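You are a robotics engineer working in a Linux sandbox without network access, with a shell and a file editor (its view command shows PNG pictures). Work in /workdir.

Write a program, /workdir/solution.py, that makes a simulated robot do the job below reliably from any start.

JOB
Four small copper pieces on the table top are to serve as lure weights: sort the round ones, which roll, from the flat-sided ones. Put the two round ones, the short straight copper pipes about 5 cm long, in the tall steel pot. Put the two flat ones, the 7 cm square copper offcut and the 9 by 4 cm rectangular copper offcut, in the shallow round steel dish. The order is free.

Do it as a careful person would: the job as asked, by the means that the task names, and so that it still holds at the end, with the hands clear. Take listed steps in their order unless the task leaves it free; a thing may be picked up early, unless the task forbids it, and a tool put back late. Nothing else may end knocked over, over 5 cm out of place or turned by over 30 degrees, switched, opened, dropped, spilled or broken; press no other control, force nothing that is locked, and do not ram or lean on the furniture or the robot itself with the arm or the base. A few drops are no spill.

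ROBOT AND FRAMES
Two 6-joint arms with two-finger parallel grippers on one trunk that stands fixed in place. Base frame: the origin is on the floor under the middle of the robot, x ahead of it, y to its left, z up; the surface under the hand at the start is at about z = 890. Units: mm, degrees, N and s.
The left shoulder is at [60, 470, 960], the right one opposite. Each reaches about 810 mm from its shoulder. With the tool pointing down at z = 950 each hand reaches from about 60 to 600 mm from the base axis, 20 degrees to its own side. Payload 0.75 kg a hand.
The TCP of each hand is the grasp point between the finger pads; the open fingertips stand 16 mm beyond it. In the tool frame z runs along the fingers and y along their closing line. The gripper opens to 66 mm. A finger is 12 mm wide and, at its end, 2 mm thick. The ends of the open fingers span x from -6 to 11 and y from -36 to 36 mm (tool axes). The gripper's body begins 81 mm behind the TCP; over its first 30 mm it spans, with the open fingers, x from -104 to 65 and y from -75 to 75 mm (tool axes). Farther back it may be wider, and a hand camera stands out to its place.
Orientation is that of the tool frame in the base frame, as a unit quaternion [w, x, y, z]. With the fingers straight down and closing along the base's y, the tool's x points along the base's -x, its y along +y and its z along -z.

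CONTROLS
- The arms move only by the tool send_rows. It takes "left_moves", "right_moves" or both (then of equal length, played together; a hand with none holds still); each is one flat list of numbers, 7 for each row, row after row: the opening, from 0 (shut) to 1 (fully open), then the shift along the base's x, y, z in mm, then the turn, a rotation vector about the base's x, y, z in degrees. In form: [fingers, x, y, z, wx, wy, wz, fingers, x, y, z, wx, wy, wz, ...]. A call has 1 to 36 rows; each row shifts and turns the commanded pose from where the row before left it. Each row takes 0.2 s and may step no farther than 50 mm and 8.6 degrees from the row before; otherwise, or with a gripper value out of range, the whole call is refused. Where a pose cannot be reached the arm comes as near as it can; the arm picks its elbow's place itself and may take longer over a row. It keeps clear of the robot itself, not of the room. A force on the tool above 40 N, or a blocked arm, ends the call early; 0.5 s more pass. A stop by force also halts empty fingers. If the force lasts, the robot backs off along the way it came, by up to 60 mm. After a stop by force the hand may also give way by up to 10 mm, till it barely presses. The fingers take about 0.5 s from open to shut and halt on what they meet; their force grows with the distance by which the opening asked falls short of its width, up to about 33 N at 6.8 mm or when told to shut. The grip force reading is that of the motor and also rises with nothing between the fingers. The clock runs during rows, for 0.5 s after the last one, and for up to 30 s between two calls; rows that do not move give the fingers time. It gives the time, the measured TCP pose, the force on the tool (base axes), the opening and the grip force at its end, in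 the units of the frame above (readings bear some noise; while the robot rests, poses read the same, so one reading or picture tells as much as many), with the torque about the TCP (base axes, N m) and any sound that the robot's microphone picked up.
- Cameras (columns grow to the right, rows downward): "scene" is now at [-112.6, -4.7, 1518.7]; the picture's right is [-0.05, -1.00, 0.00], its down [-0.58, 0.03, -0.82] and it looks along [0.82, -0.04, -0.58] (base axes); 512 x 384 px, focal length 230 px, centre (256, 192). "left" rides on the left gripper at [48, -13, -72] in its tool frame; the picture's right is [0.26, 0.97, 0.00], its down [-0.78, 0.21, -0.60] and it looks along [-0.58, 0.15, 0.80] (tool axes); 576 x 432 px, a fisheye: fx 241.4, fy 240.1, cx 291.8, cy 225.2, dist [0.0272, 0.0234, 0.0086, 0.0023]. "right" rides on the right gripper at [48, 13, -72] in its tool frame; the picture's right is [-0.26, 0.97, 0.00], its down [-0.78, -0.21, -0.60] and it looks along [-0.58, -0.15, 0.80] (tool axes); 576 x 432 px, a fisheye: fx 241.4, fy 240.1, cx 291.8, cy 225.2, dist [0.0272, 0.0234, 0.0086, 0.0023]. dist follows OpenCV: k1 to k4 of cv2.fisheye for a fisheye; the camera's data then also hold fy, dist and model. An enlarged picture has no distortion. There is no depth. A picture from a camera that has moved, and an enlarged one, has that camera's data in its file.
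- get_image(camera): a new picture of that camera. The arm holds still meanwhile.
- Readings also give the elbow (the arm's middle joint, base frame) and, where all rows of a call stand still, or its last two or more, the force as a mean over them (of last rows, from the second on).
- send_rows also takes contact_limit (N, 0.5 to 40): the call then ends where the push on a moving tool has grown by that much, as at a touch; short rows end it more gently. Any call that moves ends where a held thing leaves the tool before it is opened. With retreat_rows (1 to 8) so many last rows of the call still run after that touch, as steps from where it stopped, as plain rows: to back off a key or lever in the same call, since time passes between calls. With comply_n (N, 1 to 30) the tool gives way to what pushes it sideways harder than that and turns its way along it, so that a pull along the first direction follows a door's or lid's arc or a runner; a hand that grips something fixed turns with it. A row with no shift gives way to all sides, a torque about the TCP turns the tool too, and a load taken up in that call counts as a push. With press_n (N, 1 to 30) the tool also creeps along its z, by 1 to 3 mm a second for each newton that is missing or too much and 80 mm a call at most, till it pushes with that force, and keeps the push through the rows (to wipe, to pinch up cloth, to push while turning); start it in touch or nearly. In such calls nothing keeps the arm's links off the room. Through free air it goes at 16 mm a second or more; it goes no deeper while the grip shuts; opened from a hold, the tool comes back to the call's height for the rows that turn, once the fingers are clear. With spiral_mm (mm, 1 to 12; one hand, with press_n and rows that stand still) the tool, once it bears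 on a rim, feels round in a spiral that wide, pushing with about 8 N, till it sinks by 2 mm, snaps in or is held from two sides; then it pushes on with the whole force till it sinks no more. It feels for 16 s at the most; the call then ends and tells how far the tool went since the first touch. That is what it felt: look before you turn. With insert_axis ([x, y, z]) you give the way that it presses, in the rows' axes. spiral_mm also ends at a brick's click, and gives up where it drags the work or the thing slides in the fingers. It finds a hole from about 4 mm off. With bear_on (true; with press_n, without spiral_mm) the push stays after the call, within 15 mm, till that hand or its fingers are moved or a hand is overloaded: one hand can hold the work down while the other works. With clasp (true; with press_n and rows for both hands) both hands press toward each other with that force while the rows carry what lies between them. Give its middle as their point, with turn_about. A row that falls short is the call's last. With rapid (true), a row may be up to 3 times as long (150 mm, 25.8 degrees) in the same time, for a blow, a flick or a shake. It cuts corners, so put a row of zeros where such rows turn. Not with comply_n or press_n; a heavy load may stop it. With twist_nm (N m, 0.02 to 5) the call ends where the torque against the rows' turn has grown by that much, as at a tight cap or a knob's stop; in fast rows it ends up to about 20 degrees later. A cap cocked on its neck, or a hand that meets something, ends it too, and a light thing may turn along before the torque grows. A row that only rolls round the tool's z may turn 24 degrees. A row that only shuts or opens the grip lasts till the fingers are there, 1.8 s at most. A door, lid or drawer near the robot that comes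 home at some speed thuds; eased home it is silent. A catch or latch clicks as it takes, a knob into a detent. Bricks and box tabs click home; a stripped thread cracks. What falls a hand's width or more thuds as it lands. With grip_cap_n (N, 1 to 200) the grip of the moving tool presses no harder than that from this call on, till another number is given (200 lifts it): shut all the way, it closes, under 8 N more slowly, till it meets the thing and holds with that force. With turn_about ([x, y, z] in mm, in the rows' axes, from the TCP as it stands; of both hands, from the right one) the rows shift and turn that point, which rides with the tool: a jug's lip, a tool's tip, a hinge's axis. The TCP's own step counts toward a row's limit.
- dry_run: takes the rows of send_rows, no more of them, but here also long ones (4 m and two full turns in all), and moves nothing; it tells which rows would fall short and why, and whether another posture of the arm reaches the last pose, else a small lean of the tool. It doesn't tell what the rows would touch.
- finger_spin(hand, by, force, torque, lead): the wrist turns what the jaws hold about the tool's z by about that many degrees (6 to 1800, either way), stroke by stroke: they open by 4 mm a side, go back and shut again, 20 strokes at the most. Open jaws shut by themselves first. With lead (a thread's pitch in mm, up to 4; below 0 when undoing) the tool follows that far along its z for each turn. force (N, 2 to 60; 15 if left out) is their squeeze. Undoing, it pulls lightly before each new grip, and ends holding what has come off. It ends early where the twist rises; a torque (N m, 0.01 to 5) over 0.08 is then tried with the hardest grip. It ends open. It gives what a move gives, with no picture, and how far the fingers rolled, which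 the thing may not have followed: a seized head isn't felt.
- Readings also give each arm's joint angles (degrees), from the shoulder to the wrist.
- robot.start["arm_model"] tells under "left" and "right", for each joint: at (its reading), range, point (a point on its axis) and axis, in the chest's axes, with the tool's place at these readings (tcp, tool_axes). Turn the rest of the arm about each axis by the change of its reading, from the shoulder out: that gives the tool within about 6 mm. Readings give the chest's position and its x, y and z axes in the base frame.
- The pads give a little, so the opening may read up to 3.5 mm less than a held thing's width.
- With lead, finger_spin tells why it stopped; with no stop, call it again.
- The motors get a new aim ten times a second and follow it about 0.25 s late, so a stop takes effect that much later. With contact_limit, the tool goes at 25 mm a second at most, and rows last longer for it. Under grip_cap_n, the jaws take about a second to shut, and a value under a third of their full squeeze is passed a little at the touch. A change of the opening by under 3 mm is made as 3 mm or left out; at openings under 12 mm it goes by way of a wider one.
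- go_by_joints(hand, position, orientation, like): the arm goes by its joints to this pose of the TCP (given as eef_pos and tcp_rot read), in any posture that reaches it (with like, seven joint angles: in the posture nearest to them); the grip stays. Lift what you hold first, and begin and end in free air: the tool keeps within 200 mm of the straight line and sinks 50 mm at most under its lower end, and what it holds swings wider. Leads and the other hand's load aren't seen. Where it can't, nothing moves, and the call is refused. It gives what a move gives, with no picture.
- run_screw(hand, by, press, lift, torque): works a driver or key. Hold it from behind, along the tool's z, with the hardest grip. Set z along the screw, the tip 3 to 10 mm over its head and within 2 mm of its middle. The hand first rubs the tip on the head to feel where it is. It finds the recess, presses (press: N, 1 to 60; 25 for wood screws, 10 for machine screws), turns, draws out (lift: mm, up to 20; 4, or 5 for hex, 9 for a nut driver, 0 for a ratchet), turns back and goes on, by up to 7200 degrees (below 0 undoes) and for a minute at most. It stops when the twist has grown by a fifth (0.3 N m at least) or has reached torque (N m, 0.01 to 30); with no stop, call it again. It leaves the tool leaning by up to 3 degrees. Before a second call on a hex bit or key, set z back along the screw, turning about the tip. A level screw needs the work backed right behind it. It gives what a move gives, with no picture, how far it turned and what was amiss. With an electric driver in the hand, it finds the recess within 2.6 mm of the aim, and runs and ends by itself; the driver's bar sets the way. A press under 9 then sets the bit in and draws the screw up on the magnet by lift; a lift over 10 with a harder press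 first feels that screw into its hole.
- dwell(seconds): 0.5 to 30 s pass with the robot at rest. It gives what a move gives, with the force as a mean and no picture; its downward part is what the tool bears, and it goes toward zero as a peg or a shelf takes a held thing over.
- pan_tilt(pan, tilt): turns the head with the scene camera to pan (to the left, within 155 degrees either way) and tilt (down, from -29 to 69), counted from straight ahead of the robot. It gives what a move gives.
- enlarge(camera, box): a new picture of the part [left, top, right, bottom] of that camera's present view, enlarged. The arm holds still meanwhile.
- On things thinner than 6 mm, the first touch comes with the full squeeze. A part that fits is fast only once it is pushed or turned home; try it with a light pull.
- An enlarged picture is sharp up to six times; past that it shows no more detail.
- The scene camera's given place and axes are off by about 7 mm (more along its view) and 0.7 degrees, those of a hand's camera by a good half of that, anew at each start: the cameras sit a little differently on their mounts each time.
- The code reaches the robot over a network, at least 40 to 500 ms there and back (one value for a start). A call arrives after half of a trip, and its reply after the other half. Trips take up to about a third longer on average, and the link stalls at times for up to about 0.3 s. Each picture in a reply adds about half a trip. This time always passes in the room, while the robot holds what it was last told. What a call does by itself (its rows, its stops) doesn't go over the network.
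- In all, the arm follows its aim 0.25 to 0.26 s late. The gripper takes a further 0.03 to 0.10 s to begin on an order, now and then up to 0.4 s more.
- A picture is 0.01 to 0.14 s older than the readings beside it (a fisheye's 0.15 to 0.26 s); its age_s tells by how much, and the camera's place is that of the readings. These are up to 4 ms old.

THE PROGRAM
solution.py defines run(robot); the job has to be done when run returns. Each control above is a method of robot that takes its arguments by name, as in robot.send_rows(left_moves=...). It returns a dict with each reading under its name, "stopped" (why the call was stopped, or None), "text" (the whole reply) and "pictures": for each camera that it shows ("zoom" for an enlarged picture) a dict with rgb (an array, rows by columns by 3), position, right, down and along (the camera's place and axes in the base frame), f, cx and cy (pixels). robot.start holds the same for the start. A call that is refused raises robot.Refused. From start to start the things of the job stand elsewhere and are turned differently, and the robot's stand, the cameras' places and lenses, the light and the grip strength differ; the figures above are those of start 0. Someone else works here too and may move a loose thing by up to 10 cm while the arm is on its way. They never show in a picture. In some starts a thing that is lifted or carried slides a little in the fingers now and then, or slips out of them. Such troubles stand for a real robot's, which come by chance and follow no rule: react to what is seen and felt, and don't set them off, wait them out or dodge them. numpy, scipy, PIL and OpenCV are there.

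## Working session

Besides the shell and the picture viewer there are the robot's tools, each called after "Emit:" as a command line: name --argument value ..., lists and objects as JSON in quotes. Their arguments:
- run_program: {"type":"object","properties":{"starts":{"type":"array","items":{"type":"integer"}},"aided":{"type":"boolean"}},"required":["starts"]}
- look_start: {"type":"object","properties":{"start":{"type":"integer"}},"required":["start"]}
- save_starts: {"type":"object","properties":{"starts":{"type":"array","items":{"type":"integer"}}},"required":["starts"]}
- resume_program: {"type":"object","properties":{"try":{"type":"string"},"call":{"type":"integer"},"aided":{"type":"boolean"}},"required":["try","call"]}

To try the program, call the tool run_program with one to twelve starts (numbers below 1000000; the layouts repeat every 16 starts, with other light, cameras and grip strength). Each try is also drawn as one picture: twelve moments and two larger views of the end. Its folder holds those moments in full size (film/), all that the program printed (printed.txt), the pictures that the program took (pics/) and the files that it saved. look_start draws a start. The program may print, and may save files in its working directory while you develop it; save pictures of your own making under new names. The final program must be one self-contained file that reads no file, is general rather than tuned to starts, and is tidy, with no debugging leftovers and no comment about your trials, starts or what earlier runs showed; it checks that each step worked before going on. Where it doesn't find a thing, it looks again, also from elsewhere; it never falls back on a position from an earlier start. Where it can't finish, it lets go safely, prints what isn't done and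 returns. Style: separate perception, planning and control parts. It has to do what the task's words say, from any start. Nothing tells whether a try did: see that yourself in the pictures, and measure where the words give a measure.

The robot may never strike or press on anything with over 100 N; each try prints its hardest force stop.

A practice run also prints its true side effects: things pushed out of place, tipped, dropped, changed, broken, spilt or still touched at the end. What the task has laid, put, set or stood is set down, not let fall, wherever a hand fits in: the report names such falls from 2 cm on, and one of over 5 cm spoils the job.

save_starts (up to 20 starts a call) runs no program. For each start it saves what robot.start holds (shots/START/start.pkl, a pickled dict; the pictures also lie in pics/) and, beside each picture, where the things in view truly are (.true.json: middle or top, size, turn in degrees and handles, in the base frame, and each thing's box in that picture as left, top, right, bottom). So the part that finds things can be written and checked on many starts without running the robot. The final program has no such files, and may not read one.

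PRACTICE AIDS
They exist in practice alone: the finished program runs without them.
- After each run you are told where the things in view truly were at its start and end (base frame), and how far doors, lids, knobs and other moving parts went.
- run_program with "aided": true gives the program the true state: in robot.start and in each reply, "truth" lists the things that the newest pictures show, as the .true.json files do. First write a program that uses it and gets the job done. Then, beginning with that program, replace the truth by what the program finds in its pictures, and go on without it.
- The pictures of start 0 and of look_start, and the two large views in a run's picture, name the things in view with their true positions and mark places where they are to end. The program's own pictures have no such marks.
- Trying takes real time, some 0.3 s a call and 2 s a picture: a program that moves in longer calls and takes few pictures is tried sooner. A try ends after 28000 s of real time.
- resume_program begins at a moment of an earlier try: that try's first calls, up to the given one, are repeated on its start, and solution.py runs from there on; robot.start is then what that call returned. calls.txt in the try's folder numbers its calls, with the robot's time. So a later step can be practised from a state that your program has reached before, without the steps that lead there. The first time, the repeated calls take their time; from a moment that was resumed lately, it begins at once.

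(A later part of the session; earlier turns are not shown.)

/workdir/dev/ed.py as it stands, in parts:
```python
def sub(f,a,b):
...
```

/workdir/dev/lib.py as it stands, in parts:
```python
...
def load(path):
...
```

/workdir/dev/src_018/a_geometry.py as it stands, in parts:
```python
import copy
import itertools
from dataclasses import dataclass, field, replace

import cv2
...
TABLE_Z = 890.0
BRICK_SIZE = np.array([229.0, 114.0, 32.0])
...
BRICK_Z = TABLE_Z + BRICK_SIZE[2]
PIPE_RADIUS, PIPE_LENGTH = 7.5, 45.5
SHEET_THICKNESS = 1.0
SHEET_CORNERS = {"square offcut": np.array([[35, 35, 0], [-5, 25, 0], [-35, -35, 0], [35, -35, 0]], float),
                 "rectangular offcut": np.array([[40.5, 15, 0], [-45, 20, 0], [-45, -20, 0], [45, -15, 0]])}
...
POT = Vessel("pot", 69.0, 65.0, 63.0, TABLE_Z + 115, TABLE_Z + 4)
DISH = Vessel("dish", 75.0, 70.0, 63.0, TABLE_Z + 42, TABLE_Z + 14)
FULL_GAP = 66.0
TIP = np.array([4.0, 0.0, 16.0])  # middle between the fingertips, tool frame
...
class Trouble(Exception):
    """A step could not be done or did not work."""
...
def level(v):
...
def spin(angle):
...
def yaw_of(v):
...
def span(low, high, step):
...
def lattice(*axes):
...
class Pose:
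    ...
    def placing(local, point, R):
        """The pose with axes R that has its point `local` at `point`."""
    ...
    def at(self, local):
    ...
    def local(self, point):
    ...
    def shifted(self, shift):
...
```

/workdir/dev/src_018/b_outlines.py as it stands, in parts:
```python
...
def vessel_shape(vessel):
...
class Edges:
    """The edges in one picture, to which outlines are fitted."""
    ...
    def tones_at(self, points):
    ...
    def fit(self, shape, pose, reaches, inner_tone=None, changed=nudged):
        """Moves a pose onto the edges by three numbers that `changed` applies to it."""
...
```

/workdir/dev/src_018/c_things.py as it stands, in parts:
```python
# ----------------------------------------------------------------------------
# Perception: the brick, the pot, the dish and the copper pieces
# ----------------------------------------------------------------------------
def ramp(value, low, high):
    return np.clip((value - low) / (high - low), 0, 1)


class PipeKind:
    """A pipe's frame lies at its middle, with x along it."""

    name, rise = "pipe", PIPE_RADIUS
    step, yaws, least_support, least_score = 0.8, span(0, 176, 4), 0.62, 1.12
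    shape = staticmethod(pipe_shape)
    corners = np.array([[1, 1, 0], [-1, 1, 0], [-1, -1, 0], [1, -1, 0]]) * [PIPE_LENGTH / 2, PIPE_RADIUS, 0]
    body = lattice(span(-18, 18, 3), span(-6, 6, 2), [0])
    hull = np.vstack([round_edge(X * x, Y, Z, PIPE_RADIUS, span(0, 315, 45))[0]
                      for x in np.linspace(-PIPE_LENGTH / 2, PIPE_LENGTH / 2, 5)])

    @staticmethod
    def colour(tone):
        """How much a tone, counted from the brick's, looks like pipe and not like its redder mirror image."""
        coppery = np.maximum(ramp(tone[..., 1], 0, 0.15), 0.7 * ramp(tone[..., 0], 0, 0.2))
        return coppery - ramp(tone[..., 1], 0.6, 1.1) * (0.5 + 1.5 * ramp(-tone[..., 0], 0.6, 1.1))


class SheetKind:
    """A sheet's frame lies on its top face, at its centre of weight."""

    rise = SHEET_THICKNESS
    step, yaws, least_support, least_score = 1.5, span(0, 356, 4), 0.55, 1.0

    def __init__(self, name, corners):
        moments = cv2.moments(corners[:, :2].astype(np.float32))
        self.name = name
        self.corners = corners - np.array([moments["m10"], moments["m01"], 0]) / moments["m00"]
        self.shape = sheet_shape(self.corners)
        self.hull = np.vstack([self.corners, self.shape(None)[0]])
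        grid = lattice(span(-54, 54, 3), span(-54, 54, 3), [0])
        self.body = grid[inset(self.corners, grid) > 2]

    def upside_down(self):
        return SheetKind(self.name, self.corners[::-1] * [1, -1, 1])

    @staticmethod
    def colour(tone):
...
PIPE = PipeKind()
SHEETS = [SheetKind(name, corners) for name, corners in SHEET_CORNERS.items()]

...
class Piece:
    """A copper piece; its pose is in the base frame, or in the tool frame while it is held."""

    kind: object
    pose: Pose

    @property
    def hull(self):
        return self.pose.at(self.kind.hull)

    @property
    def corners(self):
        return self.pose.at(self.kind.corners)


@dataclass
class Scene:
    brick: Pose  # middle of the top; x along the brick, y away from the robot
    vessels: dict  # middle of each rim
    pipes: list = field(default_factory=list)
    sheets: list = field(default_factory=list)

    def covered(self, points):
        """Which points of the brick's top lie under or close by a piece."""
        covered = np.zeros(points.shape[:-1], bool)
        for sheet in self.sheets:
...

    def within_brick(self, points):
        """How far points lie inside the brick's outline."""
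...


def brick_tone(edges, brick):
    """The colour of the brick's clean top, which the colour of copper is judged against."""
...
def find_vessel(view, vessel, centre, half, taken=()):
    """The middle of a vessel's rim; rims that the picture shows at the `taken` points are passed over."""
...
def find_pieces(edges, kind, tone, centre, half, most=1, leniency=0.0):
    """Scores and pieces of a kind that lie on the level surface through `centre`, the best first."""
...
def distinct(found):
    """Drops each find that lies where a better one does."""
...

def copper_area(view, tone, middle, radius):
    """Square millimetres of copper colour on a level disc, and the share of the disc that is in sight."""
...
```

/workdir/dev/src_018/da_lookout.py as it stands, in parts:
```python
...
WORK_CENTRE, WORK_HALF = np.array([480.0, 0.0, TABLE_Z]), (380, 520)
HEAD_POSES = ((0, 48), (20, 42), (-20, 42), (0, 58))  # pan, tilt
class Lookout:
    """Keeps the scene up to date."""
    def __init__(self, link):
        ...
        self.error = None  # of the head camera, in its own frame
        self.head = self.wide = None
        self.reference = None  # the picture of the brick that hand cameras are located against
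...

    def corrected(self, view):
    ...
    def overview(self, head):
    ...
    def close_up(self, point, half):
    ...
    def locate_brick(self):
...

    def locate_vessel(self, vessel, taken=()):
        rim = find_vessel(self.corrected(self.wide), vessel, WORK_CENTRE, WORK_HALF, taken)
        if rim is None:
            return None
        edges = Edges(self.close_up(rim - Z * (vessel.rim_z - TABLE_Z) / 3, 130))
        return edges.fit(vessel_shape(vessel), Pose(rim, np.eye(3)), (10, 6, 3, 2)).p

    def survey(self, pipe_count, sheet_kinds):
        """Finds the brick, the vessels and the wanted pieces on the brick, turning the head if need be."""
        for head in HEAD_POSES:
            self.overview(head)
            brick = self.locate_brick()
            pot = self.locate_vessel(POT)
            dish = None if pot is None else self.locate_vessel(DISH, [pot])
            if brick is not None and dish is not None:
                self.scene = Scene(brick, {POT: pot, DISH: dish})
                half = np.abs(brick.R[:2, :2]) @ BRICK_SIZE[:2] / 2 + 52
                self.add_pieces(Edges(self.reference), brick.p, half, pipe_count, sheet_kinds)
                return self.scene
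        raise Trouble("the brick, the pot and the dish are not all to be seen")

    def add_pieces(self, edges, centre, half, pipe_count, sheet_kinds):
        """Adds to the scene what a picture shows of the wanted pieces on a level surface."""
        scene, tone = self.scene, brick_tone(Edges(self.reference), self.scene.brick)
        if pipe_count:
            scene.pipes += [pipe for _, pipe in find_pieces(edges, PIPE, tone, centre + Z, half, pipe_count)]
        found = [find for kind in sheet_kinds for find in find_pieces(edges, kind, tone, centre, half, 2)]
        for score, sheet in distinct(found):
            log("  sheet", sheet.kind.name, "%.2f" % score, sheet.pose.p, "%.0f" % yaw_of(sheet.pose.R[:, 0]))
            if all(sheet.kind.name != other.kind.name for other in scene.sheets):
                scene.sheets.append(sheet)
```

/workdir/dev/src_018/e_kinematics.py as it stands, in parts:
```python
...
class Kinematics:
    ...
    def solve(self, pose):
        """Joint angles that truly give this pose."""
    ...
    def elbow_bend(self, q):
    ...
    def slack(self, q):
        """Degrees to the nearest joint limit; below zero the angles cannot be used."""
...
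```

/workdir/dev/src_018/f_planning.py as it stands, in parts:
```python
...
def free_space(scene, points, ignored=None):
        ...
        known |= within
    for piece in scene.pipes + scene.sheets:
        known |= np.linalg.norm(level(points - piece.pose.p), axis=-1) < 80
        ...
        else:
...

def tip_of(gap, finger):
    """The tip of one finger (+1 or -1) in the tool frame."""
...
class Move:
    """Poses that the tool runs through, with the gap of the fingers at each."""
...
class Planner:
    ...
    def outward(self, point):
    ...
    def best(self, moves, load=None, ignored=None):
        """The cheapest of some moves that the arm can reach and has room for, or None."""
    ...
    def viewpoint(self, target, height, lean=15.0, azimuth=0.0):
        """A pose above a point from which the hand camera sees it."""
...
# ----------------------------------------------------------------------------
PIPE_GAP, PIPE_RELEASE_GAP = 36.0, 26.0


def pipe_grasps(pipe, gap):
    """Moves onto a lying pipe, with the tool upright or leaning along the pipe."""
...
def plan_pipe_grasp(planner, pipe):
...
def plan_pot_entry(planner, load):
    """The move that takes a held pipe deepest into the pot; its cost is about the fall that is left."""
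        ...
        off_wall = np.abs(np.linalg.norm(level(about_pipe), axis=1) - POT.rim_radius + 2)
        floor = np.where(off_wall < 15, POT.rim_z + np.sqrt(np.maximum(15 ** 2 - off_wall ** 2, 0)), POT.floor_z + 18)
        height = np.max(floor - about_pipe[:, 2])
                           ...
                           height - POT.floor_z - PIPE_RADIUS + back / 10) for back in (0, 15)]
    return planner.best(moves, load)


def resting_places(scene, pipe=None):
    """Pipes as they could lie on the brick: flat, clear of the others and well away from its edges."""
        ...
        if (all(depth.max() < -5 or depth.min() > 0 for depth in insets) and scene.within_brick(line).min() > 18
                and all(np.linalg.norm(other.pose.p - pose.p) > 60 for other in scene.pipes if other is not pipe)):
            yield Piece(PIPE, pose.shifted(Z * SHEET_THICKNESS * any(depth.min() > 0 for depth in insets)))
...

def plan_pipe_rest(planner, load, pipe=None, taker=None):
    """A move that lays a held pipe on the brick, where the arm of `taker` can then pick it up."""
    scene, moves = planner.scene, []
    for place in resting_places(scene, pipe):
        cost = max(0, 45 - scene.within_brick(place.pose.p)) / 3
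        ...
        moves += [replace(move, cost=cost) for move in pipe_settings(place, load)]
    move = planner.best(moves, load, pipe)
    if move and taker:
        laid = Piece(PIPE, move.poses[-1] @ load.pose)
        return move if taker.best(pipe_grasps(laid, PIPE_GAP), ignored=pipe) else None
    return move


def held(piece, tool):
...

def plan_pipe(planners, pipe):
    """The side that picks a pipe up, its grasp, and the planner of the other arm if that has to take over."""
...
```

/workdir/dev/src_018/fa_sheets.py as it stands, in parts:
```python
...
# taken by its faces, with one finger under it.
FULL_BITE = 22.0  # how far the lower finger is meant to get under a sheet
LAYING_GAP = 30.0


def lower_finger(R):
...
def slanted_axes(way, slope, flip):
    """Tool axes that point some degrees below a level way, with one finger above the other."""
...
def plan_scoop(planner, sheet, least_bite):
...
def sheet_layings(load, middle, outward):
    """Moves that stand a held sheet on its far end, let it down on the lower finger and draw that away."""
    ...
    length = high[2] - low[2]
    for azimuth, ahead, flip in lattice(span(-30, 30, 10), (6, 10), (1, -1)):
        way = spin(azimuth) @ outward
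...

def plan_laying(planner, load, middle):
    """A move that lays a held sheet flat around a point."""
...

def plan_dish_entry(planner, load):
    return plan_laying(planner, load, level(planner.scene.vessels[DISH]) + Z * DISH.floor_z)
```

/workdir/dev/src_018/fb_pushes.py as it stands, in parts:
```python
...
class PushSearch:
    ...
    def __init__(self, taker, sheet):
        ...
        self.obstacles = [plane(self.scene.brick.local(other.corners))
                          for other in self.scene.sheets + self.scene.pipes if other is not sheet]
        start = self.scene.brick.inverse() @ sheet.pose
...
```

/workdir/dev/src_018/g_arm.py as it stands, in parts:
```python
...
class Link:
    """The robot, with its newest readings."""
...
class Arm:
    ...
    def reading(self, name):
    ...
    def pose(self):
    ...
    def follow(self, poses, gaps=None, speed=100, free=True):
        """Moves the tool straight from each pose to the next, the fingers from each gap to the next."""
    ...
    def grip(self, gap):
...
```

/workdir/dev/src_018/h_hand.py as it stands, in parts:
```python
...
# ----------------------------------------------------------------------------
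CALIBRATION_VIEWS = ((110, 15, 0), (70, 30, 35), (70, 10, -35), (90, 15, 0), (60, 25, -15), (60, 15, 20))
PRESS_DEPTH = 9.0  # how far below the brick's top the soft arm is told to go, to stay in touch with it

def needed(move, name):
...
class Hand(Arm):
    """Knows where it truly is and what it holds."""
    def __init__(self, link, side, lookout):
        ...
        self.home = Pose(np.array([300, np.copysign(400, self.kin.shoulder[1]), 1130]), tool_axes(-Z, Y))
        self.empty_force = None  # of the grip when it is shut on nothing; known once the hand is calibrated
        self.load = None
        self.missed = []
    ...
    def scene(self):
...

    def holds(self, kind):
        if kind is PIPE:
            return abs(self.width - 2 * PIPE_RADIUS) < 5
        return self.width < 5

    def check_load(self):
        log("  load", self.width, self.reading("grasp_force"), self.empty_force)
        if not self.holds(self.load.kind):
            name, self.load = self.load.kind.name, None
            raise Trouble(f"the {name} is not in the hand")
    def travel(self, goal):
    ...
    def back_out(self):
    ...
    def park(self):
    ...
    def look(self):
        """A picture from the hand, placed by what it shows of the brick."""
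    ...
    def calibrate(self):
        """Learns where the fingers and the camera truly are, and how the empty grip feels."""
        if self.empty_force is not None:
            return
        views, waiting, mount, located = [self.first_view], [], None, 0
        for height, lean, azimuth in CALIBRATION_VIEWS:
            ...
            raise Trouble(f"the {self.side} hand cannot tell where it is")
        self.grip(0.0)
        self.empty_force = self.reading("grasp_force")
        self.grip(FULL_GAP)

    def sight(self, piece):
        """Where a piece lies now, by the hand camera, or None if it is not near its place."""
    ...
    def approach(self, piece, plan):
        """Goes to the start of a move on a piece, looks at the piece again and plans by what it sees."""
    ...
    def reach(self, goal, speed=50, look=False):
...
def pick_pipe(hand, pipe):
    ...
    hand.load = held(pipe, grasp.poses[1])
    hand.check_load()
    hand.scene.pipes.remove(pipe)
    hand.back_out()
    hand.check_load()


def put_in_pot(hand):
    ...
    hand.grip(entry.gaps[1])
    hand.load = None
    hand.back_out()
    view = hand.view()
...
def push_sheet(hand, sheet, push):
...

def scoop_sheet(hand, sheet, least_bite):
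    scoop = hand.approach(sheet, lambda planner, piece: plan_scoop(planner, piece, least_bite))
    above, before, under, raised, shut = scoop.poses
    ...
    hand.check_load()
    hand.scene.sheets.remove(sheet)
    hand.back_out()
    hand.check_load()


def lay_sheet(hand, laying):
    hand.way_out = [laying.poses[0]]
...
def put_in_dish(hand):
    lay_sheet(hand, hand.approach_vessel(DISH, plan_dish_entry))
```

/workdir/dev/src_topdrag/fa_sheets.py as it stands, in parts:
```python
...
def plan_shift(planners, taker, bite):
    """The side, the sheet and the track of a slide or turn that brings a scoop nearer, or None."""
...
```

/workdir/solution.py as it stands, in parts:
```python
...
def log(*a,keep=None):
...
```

View /workdir/dev/a.png

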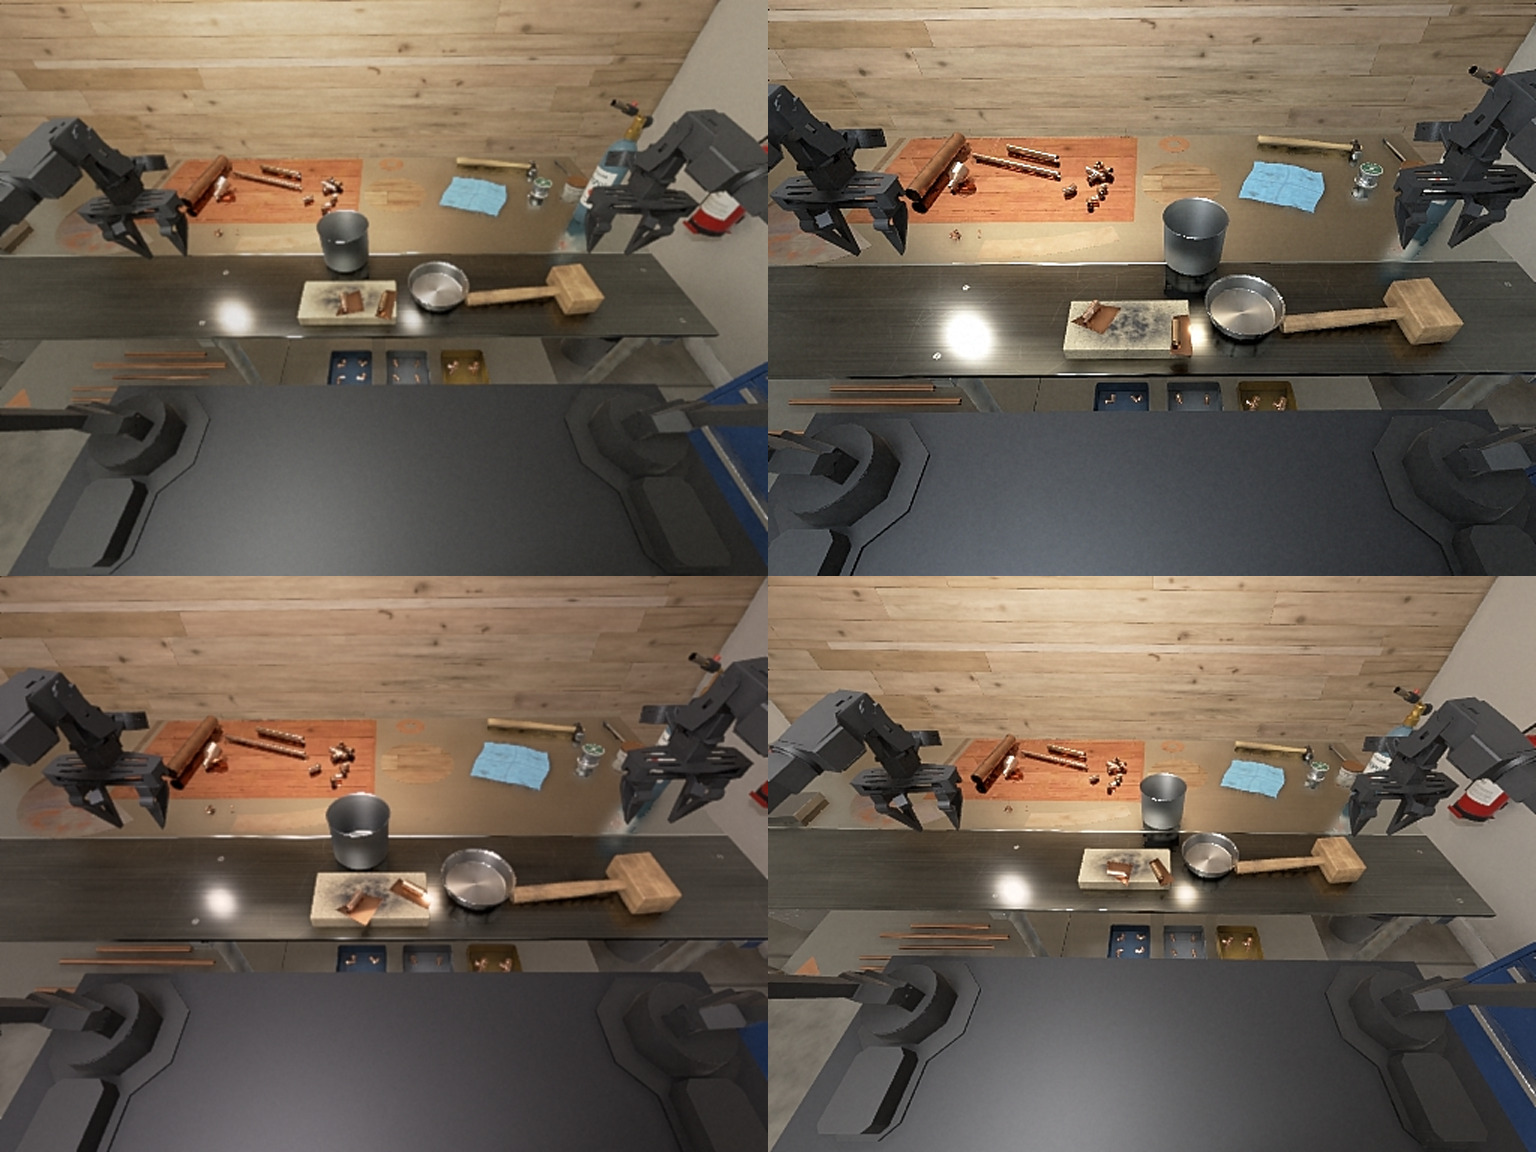

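```bash
cd /workdir/dev && cat > e1.py <<'E'
from ed import sub
# ---- laying
sub('fa_sheets.py','LAYING_GAP = 30.0\n','LAYING_GAPS = (12.0, 30.0, 30.0)  # at first so narrow that the sheet cannot roll off the lower finger\n')
s=open('/workdir/src/fa_sheets.py').read()
a=s.index('    for azimuth, ahead, flip in lattice(span(-30, 30, 10), (6, 10), (1, -1)):'); b=s.index('def plan_laying')
s=s[:a]+'''    for azimuth, ahead, slope, flip in lattice(span(-40, 40, 10), (2, 6, 10), (36, 42, 48), (1, -1)):
        way = spin(azimuth) @ outward
        foot = middle + way * (length / 2 + ahead)
        stand = Pose.placing([(low[0] + high[0]) / 2, 0, high[2]], foot + Z, slanted_axes(way, slope, flip))
        first = stand.at(TIP)
        last = first + way * ((foot - first) @ way - length + 4) + Z * (middle[2] + 8 - first[2])
        down = [Pose.placing(tip_of(gap, lower_finger(stand.R)), tip, slanted_axes(way, steep, flip))
                for gap, tip, steep in zip(LAYING_GAPS, (first, last, last - way * 10), (slope + 2, 78, 82))]
        yield Move([stand.shifted(Z * 50), stand, *down, down[-1].shifted(Z * 50)],
                   [0.0, 0.0, *LAYING_GAPS, LAYING_GAPS[-1]], abs(azimuth) / 10 + ahead / 2 + slope / 2)


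'''+s[b:]
open('/workdir/src/fa_sheets.py','w').write(s)
# ---- pot
sub('f_planning.py','PIPE_GAP, PIPE_RELEASE_GAP = 36.0, 26.0\n','PIPE_GAP, PIPE_RELEASE_GAP = 36.0, 26.0\nPOT_MARGIN = 20.0  # between the hand and the middle of the pot\'s wall\n')
sub('f_planning.py','floor = np.where(off_wall < 15, POT.rim_z + np.sqrt(np.maximum(15 ** 2 - off_wall ** 2, 0)), POT.floor_z + 18)',
 'over_rim = np.sqrt(np.maximum(POT_MARGIN ** 2 - off_wall ** 2, 0))\n        floor = np.where(over_rim > 0, POT.rim_z + over_rim, POT.floor_z + 18)')
s=open('/workdir/src/f_planning.py').read()
a=s.index('def plan_pipe(planners')
s=s[:a]+'''def choose_picker(planners, pipe):
    """The side that is to pick a pipe up, if may be one that also reaches the pot; None if neither can."""
    costs = {}
    for side, planner in planners.items():
        grasp = plan_pipe_grasp(planner, pipe)
        if grasp:
            entry = plan_pot_entry(planner, held(pipe, grasp.poses[-1]))
            costs[side] = grasp.cost + (entry.cost if entry else 1000)
    return min(costs, key=costs.get, default=None)
'''
s=s.replace('def resting_places(scene, pipe=None):','def resting_places(scene):').replace(' for other in scene.pipes if other is not pipe)):',' for other in scene.pipes)):')
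s=s.replace('def plan_pipe_rest(planner, load, pipe=None, taker=None):','def plan_pipe_rest(planner, load, taker=None):').replace('resting_places(scene, pipe):','resting_places(scene):')
s=s.replace('''    move = planner.best(moves, load, pipe)
    if move and taker:
        laid = Piece(PIPE, move.poses[-1] @ load.pose)
        return move if taker.best(pipe_grasps(laid, PIPE_GAP), ignored=pipe) else None
    return move
''','''    return planner.best(moves, load)
''').replace('where the arm of `taker` can then pick it up.','well placed for the arm of `taker` if one is to take over.')
open('/workdir/src/f_planning.py','w').write(s)
E
python3 e1.py; cat q1.py; sed -n 1,40p q2.py
```

```text
from pt import *
st=pickle.load(open('/workdir/shots/0/start.pkl','rb'))
KIN={h:Kinematics(st,h) for h in('left','right')}
def scene_of(T):
    sc=Scene(tpose(T['firebrick'],922),{POT:tpose(T['steel quench pot'],1005).p,DISH:tpose(T['steel parts dish'],932).p})
    sc.pipes=[Piece(PIPE,tpose(T[n],930.5,90)) for n in('p45','p46')]
    for k,n in zip(SHEETS,('sq','rect')):
        t=tpose(T[n],923); sc.sheets.append(Piece(k,Pose(t.at(SHEET_CORNERS[k.name][0]-k.corners[0]),t.R)))
    return sc
PARK={h:Pose(np.array([300,sg*400,1130.]),DOWN) for h,sg in(('left',1),('right',-1))}
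if __name__=='__main__':
  for s,T in LAY.items():
    sc=scene_of(T); pl={h:Planner(k,sc) for h,k in KIN.items()}; out=[s]; t0=time.time()
    for pipe in sc.pipes:
        try:
            side,g,taker=plan_pipe(pl,pipe); p=pl[side]; load=held(pipe,g.poses[-1]); lean=lambda g:round(np.degrees(np.arccos(-g.R[2,2])))
            out+=['|',side,'lean',lean(g.poses[-1]),'c%.0f'%g.cost,len(p.route(p.kin.solve(PARK[side]),g.poses[0],36))]
            if taker:
                m=plan_pipe_rest(p,load,pipe,taker); laid=Piece(PIPE,m.poses[-1]@load.pose); out+=['RELAY',pipe.pose.p[:2],laid.pose.p[:2]]; p=taker
                g=p.best(pipe_grasps(laid,36),ignored=pipe); load=held(laid,g.poses[-1]); out+=['lean',lean(g.poses[-1])]
            e=plan_pot_entry(p,load); q=p.kin.solve(e.poses[0])
            out+=['pot lean',lean(e.poses[-1]),'fall %.0f'%((e.poses[-1]@load.pose).p[2]-901.5),'slack %.0f'%p.kin.slack(q),'q6 %.0f'%q[5],len(p.route(p.kin.solve(g.poses[0]),e.poses[0],15,load))]
        except Trouble as e: out+=[e]
    print(*out,'%.1fs'%(time.time()-t0))
from q3 import *
ang=lambda g:round(yaw_of(g.R[:,2]))
ims=[]
for s,T in LAY.items():
    if len(sys.argv)>1 and str(s) not in sys.argv[1:]: continue
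    sc=scene_of(T); sc.pipes=[]; pl={h:Planner(k,sc) for h,k in KIN.items()}; R=pl['right']; t0=time.time(); out=['==',s]; im=top(sc,k=1.1)
    log=lambda *a:None
    import exp; exp.log=log
    for it in range(12):
        if not sc.sheets: break
        done=False
        for sh in sc.sheets:
            m=plan_scoop(R,sh,16)
            if m:
                load=scooped(sh,m); l=plan_dish_entry(R,load)
                out+=['| scoop',sh.kind.name[:4],ang(m.poses[1]),'c%.0f'%(m.cost+44-26/6),l is not None]; sc.sheets.remove(sh); done=True; break
        if done: continue
        r=plan_shift(pl,R)
        if not r: out+=['STUCK']; break
        side,sh,pu=r; g=sh.pose@pu.track[-1]; m=plan_push(pl[side],sh,pu)
        out+=['|',side[0],sh.kind.name[:4],np.round(g.p-sh.pose.p)[:2],sh.pose.twist_to(g)[5].round(),'c%.0f'%m.cost]; sh.pose=g
        c=sh.corners; top(Scene(sc.brick,{}),im,1.1,[(np.array([p.at(TIP) for p in m.poses]),(0,0,255)),(np.vstack([c,c[:1]]),(0,160,0))])
    print(*out,'%.1fs'%(time.time()-t0)); ims.append(im)
mont(ims,'/workdir/dev/m0.png',4)
```

```bash
cd /workdir/dev && cat > e2.py <<'E'
from ed import sub
# ---- things
sub('a_geometry.py','import itertools\n','import itertools\nfrom collections import Counter\n')
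sub('c_things.py','''    def upside_down(self):
        return SheetKind(self.name, self.corners[::-1] * [1, -1, 1])

''','')
sub('c_things.py','SHEETS = [SheetKind(name, corners) for name, corners in SHEET_CORNERS.items()]',
 'SHEETS = [SheetKind(name, face) for name, corners in SHEET_CORNERS.items()\n          for face in (corners, corners[::-1] * [1, -1, 1])]  # either side up')
sub('c_things.py','''    vessels: dict  # middle of each rim
''','''    vessels: dict  # middle of each rim
    copper_in_dish: float  # square millimetres
''')
sub('c_things.py','''    def covered(self, points):''','''    @property
    def pieces(self):
        return self.pipes + self.sheets

    def missing(self, wanted):
        return wanted - Counter(piece.kind.name for piece in self.pieces)

    def ground(self, points):
        """The height of what a piece would lie on at each point."""
        height = np.where(self.within_brick(points) > -5, BRICK_Z, TABLE_Z)
        for vessel, rim in self.vessels.items():
            height = np.where(np.linalg.norm(level(points - rim), axis=-1) < vessel.rim_radius, vessel.floor_z, height)
        return height

    def covered(self, points):''')
s=open('/workdir/src/c_things.py').read()
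s=s[:s.index('def copper_area')]+'''def disc(radius):
    points = lattice(span(-radius, radius, 1), span(-radius, radius, 1), [0])
    return points[np.linalg.norm(points, axis=1) < radius]


def copper_area(view, vessel, rim):
    """Square millimetres of a vessel's floor that are much redder than its steel."""
    redness = Edges(view).tones_at(level(rim) + Z * vessel.floor_z + disc(vessel.floor_radius - 5))[:, 1]
    return np.sum(redness > np.percentile(redness, 10) + 0.5)


def count_pipes(view, vessel, rim):
    """How many pipes a view from above shows on a vessel's floor."""
    edges, floor = Edges(view), level(rim) + Z * vessel.floor_z
    tone = np.median(edges.tones_at(floor + disc(vessel.floor_radius - 5)), 0)
    return sum(np.linalg.norm(level(pipe.pose.p - rim)) < vessel.floor_radius
               for _, pipe in find_pieces(edges, PIPE, tone, floor, (90, 90), 2))
'''
open('/workdir/src/c_things.py','w').write(s)
sub('fb_pushes.py','self.scene.sheets + self.scene.pipes','self.scene.pieces')
sub('f_planning.py','scene.pipes + scene.sheets','scene.pieces')
# ---- lookout
s=open('/workdir/src/da_lookout.py').read()
s=s[:s.index('    def locate_vessel')]+'''    def locate_vessel(self, vessel, taken=()):
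        """The middle of a vessel's rim and a close-up of it, or None for both."""
        rim = find_vessel(self.corrected(self.wide), vessel, WORK_CENTRE, WORK_HALF, taken)
        if rim is None:
            return None, None
        view = self.close_up(rim - Z * (vessel.rim_z - TABLE_Z) / 3, 130)
        return Edges(view).fit(vessel_shape(vessel), Pose(rim, np.eye(3)), (10, 6, 3, 2)).p, view

    def survey(self):
        """Finds the brick and the vessels, turning the head if need be."""
        for head in HEAD_POSES:
            self.overview(head)
            brick = self.locate_brick()
            pot, _ = self.locate_vessel(POT)
            dish, view = self.locate_vessel(DISH, [] if pot is None else [pot])
            if all(thing is not None for thing in (brick, pot, dish)):
                self.first_wide = self.first_wide or self.wide
                self.scene = Scene(brick, {POT: pot, DISH: dish}, copper_area(view, DISH, dish))
                return self.scene
        raise Trouble("the brick, the pot and the dish are not all to be seen")

    def find(self, wanted):
        """Looks for the wanted pieces on the brick, and then wherever something coppery has turned up."""
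        self.add_pieces(self.reference, self.scene.brick.p, wanted)
        for place in self.reddened_places():
            if self.scene.missing(wanted):
                self.add_pieces(self.close_up(place, 150), place, wanted)

    def reddened_places(self):
        """The places off the brick that have grown most like copper since the first survey."""
        scene = self.scene
        grid = WORK_CENTRE + lattice(*(span(-half, half, 5) for half in WORK_HALF), [0])
        grid[:, 2] = scene.ground(grid)
        before, now = (Edges(self.corrected(view)).tones_at(grid) for view in (self.first_wide, self.wide))
        eye = self.corrected(self.wide).pose.p
        behind_brick = scene.within_brick(eye + (grid - eye) * (eye[2] - BRICK_Z) / (eye[2] - grid[:, 2:])) > -5
        gain = np.where(behind_brick, 0, (now - before) @ [0.3, 1, 0])
        places = []
        while gain.max() > 0.25 and len(places) < 5:
            places.append(grid[gain.argmax()])
            gain[np.linalg.norm(grid - places[-1], axis=1) < 70] = 0
        return places

    def add_pieces(self, view, centre, wanted):
        """Adds to the scene the missing pieces that a picture shows on the level surface around a point."""
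        scene, edges, tone = self.scene, Edges(view), brick_tone(Edges(self.reference), self.scene.brick)
        on_brick = scene.within_brick(centre) > 0
        half = np.abs(scene.brick.R[:2, :2]) @ BRICK_SIZE[:2] / 2 + 52 if on_brick else (100, 100)
        for kinds, pieces in (([PIPE], scene.pipes), (SHEETS, scene.sheets)):
            found = [find for kind in kinds if scene.missing(wanted)[kind.name]
                     for find in find_pieces(edges, kind, tone, centre, half, 2)]
            for score, piece in distinct([(np.inf, known) for known in pieces] + found)[len(pieces):]:
                ground = scene.ground(piece.pose.p)
                log("  find", piece.kind.name, piece.kind in SHEETS[1::2], "%.2f" % score, piece.pose.p, "%.0f" % yaw_of(piece.pose.R[:, 0]), ground)
                delivered = ground == (POT if piece.kind is PIPE else DISH).floor_z
                if scene.missing(wanted)[piece.kind.name] and abs(ground - centre[2]) < 2 and not delivered:
                    pieces.append(piece)
'''
s=s.replace('self.head = self.wide = None','self.head = self.wide = self.first_wide = None')
open('/workdir/src/da_lookout.py','w').write(s)
sub('c_things.py','''    name, rise = "pipe", PIPE_RADIUS
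''','''    name, rise = "pipe", PIPE_RADIUS
''')
E
python3 e2.py; grep -n "centre + Z\b" ../src/*.py
```

```text
../src/c_things.py:136:    guesses = search_level(view, brick_shape, centre + Z * (BRICK_Z - centre[2]), half, 3.0, span(-180, -5, 5), 4)
../src/c_things.py:146:            for guess in search_level(view, shape, centre + Z * (vessel.rim_z - centre[2]), half, 2.5, [0], 5)]
../src/c_things.py:167:    for guess in search_level(edges.view, kind.shape, centre + Z * kind.rise, half, kind.step, kind.yaws,
```

```bash
cd /workdir/dev && cat > e3.py <<'E'
from ed import sub
sub('c_things.py','''    name, rise = "pipe", PIPE_RADIUS
''','''    name, rise = "pipe", PIPE_RADIUS + SHEET_THICKNESS  # it may lie on a sheet
''')
H='h_hand.py'
sub(H,'''        self.empty_force = None  # of the grip when it is shut on nothing; known once the hand is calibrated
''','''        self.calibrated = False
''')
sub(H,'''    def holds(self, kind):
        if kind is PIPE:
            return abs(self.width - 2 * PIPE_RADIUS) < 5
        return self.width < 5

    def check_load(self):
        log("  load", self.width, self.reading("grasp_force"), self.empty_force)
        if not self.holds(self.load.kind):
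''','''    def check_load(self):
        log("  load", self.width, self.reading("grasp_force"))
        if abs(self.width - (2 * PIPE_RADIUS if self.load.kind is PIPE else SHEET_THICKNESS)) > 5:
''')
sub(H,'''        """Learns where the fingers and the camera truly are, and how the empty grip feels."""
        if self.empty_force is not None:
            return
''','''        """Learns where the fingers and the camera truly are."""
        if self.calibrated:
            return
''')
sub(H,'''        self.grip(0.0)
        self.empty_force = self.reading("grasp_force")
        self.grip(FULL_GAP)
''','''        self.calibrated = True
''')
sub(H,'''    hand.back_out()
    view = hand.view()
    log("", keep=(view, "after", hand.scene.vessels[POT]))
''','''    hand.back_out()
''')
sub(H,'''    hand.scene.sheets.remove(sheet)
    hand.back_out()
    hand.check_load()
''','''    hand.scene.sheets.remove(sheet)
    hand.back_out()
    left_behind = hand.sight(sheet)
    if left_behind and np.linalg.norm(left_behind.p - sheet.pose.p) < 25:
        raise Trouble(f"the {sheet.kind.name} seems to lie on the brick still")
''')
sub(H,'''    hand.check_load()
    hand.load = None
    hand.follow(laying.poses[1:-1]''','''    hand.load = None
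    hand.follow(laying.poses[1:-1]''')
open('/workdir/src/'+H,'a').write('''
def set_down(hand, taker=None):
    """Lays the load back on the brick; a pipe so that the arm of the planner `taker` can have it."""
    if hand.load.kind is PIPE:
        rest = needed(plan_pipe_rest(hand.planner, hand.load, taker), "brick")
        hand.travel(rest.poses[0])
        hand.way_out = [rest.poses[0]]
        hand.reach(rest.poses[1], look=True)
        hand.grip(rest.gaps[1])
        hand.load = None
        hand.back_out()
    else:
        laying = needed(plan_sheet_rest(hand.planner, hand.load), "brick")
        hand.travel(laying.poses[0])
        lay_sheet(hand, laying)


def views_of(hand, target):
    """Pictures of a place from the hand camera, each from another side."""
    hand.calibrate()
    for height, lean, azimuth in SEARCH_VIEWS:
        pose = hand.planner.viewpoint(target, height, lean, azimuth)
        if pose:
            hand.travel(pose)
            yield hand.look()
''')
sub(H,'PRESS_DEPTH =','SEARCH_VIEWS = ((90, 0, 0), (90, 10, 30), (90, 10, -30))\nPRESS_DEPTH =')
sub(H,'(60, 15, 20))\n','(60, 15, 20))  # height, lean, azimuth\n')
s=open('/workdir/src/'+H).read().replace('plan_dish_entry))\n\n\n\ndef set_down','plan_dish_entry))\n\n\ndef set_down').replace('plan_dish_entry))\n\ndef set_down','plan_dish_entry))\n\n\ndef set_down'); open('/workdir/src/'+H,'w').write(s)
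s=open('/workdir/src/fa_sheets.py').read()
s=s[:s.index('def plan_laying')]+'''def plan_dish_entry(planner, load):
    middle = level(planner.scene.vessels[DISH]) + Z * DISH.floor_z
    return planner.best(sheet_layings(load, middle, planner.outward(middle)))


def plan_sheet_rest(planner, load):
    """A move that lays a held sheet on the brick, as far as may be from the other pieces."""
    scene = planner.scene
    middles = sorted(scene.brick.at(np.outer((0, -30, 30, -55, 55), X)),
                     key=lambda point: -min([np.linalg.norm(point - piece.pose.p) for piece in scene.pieces] + [90]))
    layings = (planner.best(sheet_layings(load, middle, planner.outward(middle))) for middle in middles)
    return next(filter(None, layings), None)
'''
open('/workdir/src/fa_sheets.py','w').write(s)
open('/workdir/src/i_job.py','w').write('''# ----------------------------------------------------------------------------
# The job
# ----------------------------------------------------------------------------
MOST_STEPS, MOST_TROUBLES = 45, 12
LEAST_COPPER_GAIN = 150  # square millimetres that a sheet adds to the dish, even on top of the other


class Job:
    def __init__(self, robot):
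        link = Link(robot)
        self.lookout = Lookout(link)
        self.hands = {side: Hand(link, side, self.lookout) for side in ("left", "right")}
        self.wanted = Counter([PIPE.name, PIPE.name, *SHEET_CORNERS])
        self.last_taken = None

    @property
    def planners(self):
        return {side: hand.planner for side, hand in self.hands.items()}

    def take_stock(self):
        """Clears the view, surveys the scene and books what the last step has done."""
        for hand in self.hands.values():
            hand.back_out()
            hand.park()
        before, scene = self.lookout.scene, self.lookout.survey()
        log("survey brick", scene.brick.p, "%.1f" % yaw_of(scene.brick.R[:, 0]), "pot", scene.vessels[POT], "dish", scene.vessels[DISH], scene.copper_in_dish)
        arrived = self.last_taken in SHEET_CORNERS and scene.copper_in_dish > before.copper_in_dish + LEAST_COPPER_GAIN
        if arrived:
            self.wanted -= Counter([self.last_taken])
        self.lookout.find(self.wanted)
        for hand in self.hands.values():
            if hand.load and (arrived or not scene.missing(self.wanted)[hand.load.kind.name]):
                hand.load = None
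                hand.park()

    def deliver(self, hand):
        self.last_taken = hand.load.kind.name
        if hand.load.kind is not PIPE:
            put_in_dish(hand)
        elif plan_pot_entry(hand.planner, hand.load):
            put_in_pot(hand)
            self.wanted -= Counter([PIPE.name])
        else:
            set_down(hand, next(other.planner for other in self.hands.values() if other is not hand))

    def advance(self):
        """Does the next thing that can be done with the pieces in sight; False if there is none."""
        scene, planners = self.lookout.scene, self.planners
        for hand in self.hands.values():
            if hand.load:
                self.deliver(hand)
                return True
        for pipe in scene.pipes:
            side = choose_picker(planners, pipe)
            if side:
                log("PIPE", side)
                pick_pipe(self.hands[side], pipe)
                self.deliver(self.hands[side])
                return True
        taker = self.nearest_hand(scene.vessels[DISH])
        for sheet in scene.sheets:
            if plan_scoop(taker.planner, sheet, GOOD_BITE):
                log("SCOOP", sheet.kind.name, scene.brick.local(sheet.pose.p))
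                scoop_sheet(taker, sheet)
                self.deliver(taker)
                return True
        shift = plan_shift(planners, taker.planner)
        if shift:
            side, sheet, push = shift
            log("SHIFT", len(push.track), side, sheet.kind.name, sheet.pose.p, "->", (sheet.pose @ push.track[-1]).p, "%.0f" % yaw_of((sheet.pose @ push.track[-1]).R[:, 0]))
            push_sheet(self.hands[side], sheet, push)
        return shift is not None

    def nearest_hand(self, point):
        return min(self.hands.values(), key=lambda hand: np.linalg.norm(hand.kin.shoulder - point))

    def search(self):
        """Looks for missing pieces with the hand cameras: in the pot, then on and around the brick."""
        scene = self.lookout.scene
        if scene.missing(self.wanted)[PIPE.name]:
            rim = scene.vessels[POT]
            hand = self.nearest_hand(rim)
            seen = max((count_pipes(view, POT, rim) for view in views_of(hand, rim)), default=0)
            log("SEARCH pot", seen)
            self.wanted &= Counter([*[PIPE.name] * (2 - seen), *SHEET_CORNERS])
            hand.park()
        for hand in self.hands.values():
            if scene.missing(self.wanted):
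                for view in views_of(hand, scene.brick.p):
                    log("SEARCH brick")
                    self.lookout.add_pieces(view, scene.brick.p, self.wanted)
                    self.lookout.add_pieces(view, scene.brick.p - Z * BRICK_SIZE[2], self.wanted)
                hand.park()

    def step(self):
        self.take_stock()
        if self.wanted and not self.advance():
            self.search()
            if self.wanted and not self.advance():
                raise Trouble("no piece that is left can be found and reached")

    def finish(self):
        """Sets down what is still held, draws the hands back and tells what is left undone."""
        for hand in self.hands.values():
            for action in (hand.back_out, lambda: hand.load and set_down(hand), hand.back_out, hand.park):
                try:
                    action()
                except Trouble as trouble:
                    print(f"Trouble with the {hand.side} hand: {trouble}")
        for name in self.wanted.elements():
            print(f"Not done: a {name} is not known to be in the {(POT if name == PIPE.name else DISH).name}.")
        if not self.wanted:
            print("Done: both pipes are in the pot and both offcuts in the dish.")

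    def run(self):
        troubles = []
        for _ in range(MOST_STEPS):
            try:
                self.step()
            except Trouble as trouble:
                print("Trouble:", trouble)
                log("Trouble:", trouble)
                troubles.append(trouble)
            if not self.wanted or len(troubles) >= MOST_TROUBLES:
                break
        self.finish()


def run(robot):
    Job(robot).run()
''')
sub(H,'def scoop_sheet(hand, sheet, least_bite):\n    scoop = hand.approach(sheet, lambda planner, piece: plan_scoop(planner, piece, least_bite))','def scoop_sheet(hand, sheet):\n    scoop = hand.approach(sheet, lambda planner, piece: plan_scoop(planner, piece, LEAST_BITE))')
sub('fa_sheets.py','FULL_BITE = 22.0  # how far the lower finger is meant to get under a sheet','FULL_BITE, GOOD_BITE, LEAST_BITE = 22.0, 16.0, 14.0  # how far the lower finger gets under a sheet')
sub('da_lookout.py','''        on_brick = scene.within_brick(centre) > 0
        half = np.abs(scene.brick.R[:2, :2]) @ BRICK_SIZE[:2] / 2 + 52 if on_brick else (100, 100)
''','''        half = np.abs(scene.brick.R[:2, :2]) @ BRICK_SIZE[:2] / 2 + 52 if scene.within_brick(centre) > 0 else (100, 100)
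''')
E
python3 e3.py; sed -i 's/Scene(tpose(T\[.firebrick.\],922),{POT:tpose(T\[.steel quench pot.\],1005).p,DISH:tpose(T\[.steel parts dish.\],932).p})/Scene(tpose(T["firebrick"],922),{POT:tpose(T["steel quench pot"],1005).p,DISH:tpose(T["steel parts dish"],932).p},0)/' q1.py; sed -i 's/zip(SHEETS,/zip(SHEETS[::2],/' q1.py
python3 - <<'E'
s=open('q1.py').read()
s=s[:s.index("            side,g,taker")]+'''            side=choose_picker(pl,pipe); p=pl[side]; g=plan_pipe_grasp(p,pipe); load=held(pipe,g.poses[-1]); lean=lambda g:round(np.degrees(np.arccos(-g.R[2,2])))
            out+=['|',side,'lean',lean(g.poses[-1]),'c%.0f'%g.cost]
            e=plan_pot_entry(p,load)
            if not e: out+=['RELAY']; continue
            q=p.kin.solve(e.poses[0])
            out+=['pot lean',lean(e.poses[-1]),'fall %.0f'%((e.poses[-1]@load.pose).p[2]-901.5),'slack %.0f'%p.kin.slack(q),'bend %.0f'%p.kin.elbow_bend(p.kin.solve(e.poses[1]))]
        except Trouble as e: out+=[e]
    print(*out,'%.1fs'%(time.time()-t0))
'''
open('q1.py','w').write(s)
E
python3 q1.py; grep -n "Scene(" q*.py
```

```text
0 | left lean 0 c0 pot lean 60 fall 118 slack 15 bend 38 | right lean 30 c9 pot lean 50 fall 103 slack 20 bend 36 5.5s
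1 | left lean 0 c0 pot lean 50 fall 104 slack 22 bend 39 | left lean 10 c3 pot lean 50 fall 103 slack 22 bend 40 4.1s
2 | left lean 0 c1 pot lean 25 fall 75 slack 19 bend 43 | left lean 10 c3 pot lean 25 fall 74 slack 20 bend 44 4.0s
3 | right lean 20 c5 pot lean 35 fall 85 slack 23 bend 43 | right lean 0 c0 pot lean 35 fall 86 slack 21 bend 43 2.9s
4 | left lean 0 c0 pot lean 35 fall 86 slack 21 bend 43 | left lean 10 c3 pot lean 35 fall 86 slack 21 bend 43 5.0s
5 | left lean 0 c0 pot lean 25 fall 75 slack 17 bend 42 | left lean 20 c6 pot lean 25 fall 73 slack 19 bend 42 2.4s
6 | left lean 0 c0 pot lean 35 fall 88 slack 19 bend 41 | left lean 10 c3 pot lean 35 fall 86 slack 17 bend 39 3.3s
7 | left lean 0 c0 pot lean 55 fall 113 slack 22 bend 38 | right lean 0 c1 pot lean 25 fall 75 slack 21 bend 45 3.9s
8 | left lean 0 c0 pot lean 15 fall 65 slack 18 bend 45 | left lean 20 c9 pot lean 15 fall 64 slack 19 bend 45 1.7s
9 | left lean 0 c0 pot lean 50 fall 104 slack 21 bend 38 | right lean 0 c0 pot lean 40 fall 95 slack 19 bend 39 3.5s
10 | left lean 0 c0 pot lean 50 fall 104 slack 21 bend 38 | left lean 0 c1 pot lean 50 fall 104 slack 21 bend 38 4.6s
11 | left lean 0 c1 pot lean 40 fall 95 slack 21 bend 41 | left lean 0 c0 pot lean 40 fall 95 slack 21 bend 41 5.6s
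12 | left lean 0 c1 pot lean 55 fall 109 slack 22 bend 39 | left lean 0 c0 pot lean 55 fall 109 slack 22 bend 39 3.5s
13 | left lean 0 c1 pot lean 50 fall 104 slack 19 bend 37 | right lean 20 c5 pot lean 55 fall 108 slack 21 bend 36 4.4s
14 | right lean 30 c8 pot lean 55 fall 108 slack 21 bend 38 | right lean 10 c3 pot lean 55 fall 108 slack 21 bend 37 6.1s
15 | left lean 0 c1 pot lean 5 fall 54 slack 18 bend 46 | left lean 10 c5 pot lean 10 fall 56 slack 23 bend 51 2.2s
q1.py:5:    sc=Scene(tpose(T["firebrick"],922),{POT:tpose(T["steel quench pot"],1005).p,DISH:tpose(T["steel parts dish"],932).p},0)
q2.py:22:        c=sh.corners; top(Scene(sc.brick,{}),im,1.1,[(np.array([p.at(TIP) for p in m.poses]),(0,0,255)),(np.vstack([c,c[:1]]),(0,160,0))])
```

```bash
cd /workdir && grep -B4 -A1 "in pot" runs/018_start62/log.txt | cut -c1-160; grep -h "in pot" runs/018_*/log.txt | cut -c1-120; sed -i 's/Scene(sc.brick,{})/Scene(sc.brick,{},0)/; s/l is not None\]/l and (round(np.degrees(np.arcsin(-l.poses[1].R[2,2]))),round(l.cost,1))]/' dev/q2.py; cd dev; python3 q2.py | sed 's/| [lr] [a-z]* \[[^|]*//g'
```

```text
 22   load 14.4 27.8 22.1
 25   at right [ 622.6  -40.7 1049.7] q [38. 38. 50. -1. 37.  6.] F [-19.5, -16.7, -5.4]
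 25   load 14.4 28.0 22.1
 26   rim pot [ 3.2  1.6 -0.3]
 27   in pot [ 632.7  -27.5 1002.3] [-2.9  2.3  0.6] F [-16.9, -13.0, -1.6]
 27   load 14.4 27.9 22.1
--
 47   load 14.4 28.1 22.1
 49   at right [ 619.7  -40.7 1024.4] q [38. 38. 52. -2. 36.  7.] F [-12.8, -10.5, -2.1]
 49   load 14.4 27.6 22.1
 50   rim pot [7.1 1.  0.7]
 51   in pot [ 638.6  -30.8 1004.7] [-0.3  0.2  2.9] F [-21.3, -15.2, -2.6]
 51   load 14.4 28.0 22.1
 26   in pot [548.5 110.6 965.2] [-1.2  0.6 -1.6] F [-21.0, 17.4, -6.2]
 49   in pot [547.8 110.5 964.3] [-2.6  1.  -2.3] F [4.5, -2.6, 6.2]
 27   in pot [535.8 -48.3 974.6] [-2.6  0.3 -2.2] F [3.0, 3.4, 5.8]
 51   in pot [535.1 -49.7 970.6] [-2.1 -1.2 -0.3] F [3.3, 3.2, 6.3]
 27   in pot [ 530.6  -85.  1007.5] [ 0.5 -1.3  1.7] F [-8.5, 11.5, -0.4]
 57   in pot [542.  -86.8 959.3] [-1.6  0.3  0.5] F [-20.6, -17.9, -6.5]
 26   in pot [460.6  53.9 946.5] [-1.  -0.2  0.3] F [-15.2, 15.3, -3.6]
 47   in pot [462.5  52.7 951.4] [-2.8  1.8 -1.1] F [-0.8, -0.1, 4.7]
 26   in pot [552.9 -19.3 996.8] [-0.7  0.3  0.4] F [-11.5, 9.9, 0.8]
 55   in pot [548.9 -14.4 988.3] [-0.2  0.3  0.4] F [-20.4, -18.1, -5.0]
 26   in pot [ 672.3  142.1 1000.4] [ 0.1 -0.   2.7] F [-4.4, 2.6, 4.1]
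 48   in pot [ 673.7  144.7 1001.1] [1.  0.8 3.4] F [-28.3, 15.4, -6.0]
 29   in pot [641.  130.2 983.2] [-0.5 -2.6 -1.5] F [24.9, -16.3, 3.8]
 54   in pot [642.2 132.2 985.1] [ 0.3 -0.3  0.5] F [-21.1, 14.0, -4.7]
 28   in pot [599.  -11.9 999.4] [-1.7  1.6 -2.2] F [0.7, -1.9, 5.8]
 50   in pot [ 600.   -13.  1001.3] [-0.5  0.1 -0.2] F [-19.8, 18.5, -3.1]
 27   in pot [ 632.7  -27.5 1002.3] [-2.9  2.3  0.6] F [-16.9, -13.0, -1.6]
 51   in pot [ 638.6  -30.8 1004.7] [-0.3  0.2  2.9] F [-21.3, -15.2, -2.6]
 26   in pot [460.5 127.2 942.8] [1.6 1.7 0.9] F [-17.9, 12.8, -4.6]
 48   in pot [457.1 122.9 942.4] [-0.9 -1.8  0.2] F [-17.9, 14.3, -5.3]
== 0 | scoop rect 0 c2 (36, np.float64(22.1)) | scoop squa 15 c1 (36, np.float64(22.6)) 10.3s
== 1 | scoop rect 0 c2 (36, np.float64(22.1)) | scoop squa 8 c15 (36, np.float64(24.0)) 12.9s
== 2 | scoop rect 0 c2 (36, np.float64(22.1)) | scoop squa 15 c10 (36, np.float64(24.1)) 9.2s
== 3 | scoop squa 8 c2 (36, np.float64(24.2)) | scoop rect 15 c1 (36, np.float64(22.2)) 7.6s
== 4 | scoop squa 23 c2 (36, np.float64(24.1)) | scoop rect 23 c2 (36, np.float64(22.1)) 15.9s
== 5 | scoop rect 15 c1 (36, np.float64(22.2)) | scoop squa 8 c5 (36, np.float64(26.2)) 16.4s
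== 6 | scoop rect -7 c3 (36, np.float64(22.2)) | scoop squa 15 c1 (36, np.float64(22.2)) 15.5s
== 7 | scoop rect 15 c1 (36, np.float64(22.2)) | scoop squa 8 c6 (36, np.float64(26.2)) 10.3s
== 8 | scoop rect 15 c1 (36, np.float64(22.2)) | scoop squa 8 c10 (36, np.float64(26.2)) 20.5s
== 9 | scoop rect 15 c1 (36, np.float64(22.2)) | scoop squa -7 c3 (36, np.float64(22.3)) 10.5s
== 10 | scoop rect 15 c1 (36, np.float64(21.8)) | scoop squa 15 c1 (36, np.float64(22.7)) 14.3s
== 11 | scoop rect 15 c1 (36, np.float64(22.3)) | scoop squa 15 c1 (36, np.float64(22.9)) 10.7s
== 12 | scoop rect 8 c4 (36, np.float64(22.1)) | scoop squa 8 c16 (36, np.float64(24.1)) 9.8s
== 13 | scoop squa 15 c5 (36, np.float64(25.9)) | scoop rect 15 c1 (36, np.float64(22.3)) 12.2s
== 14 | scoop rect 8 c2 (36, np.float64(24.0)) | scoop squa 15 c1 (36, np.float64(24.1)) 9.4s
== 15 | scoop rect 15 c1 (36, np.float64(22.2)) | scoop squa 15 c3 (36, np.float64(26.2)) 7.9s
```

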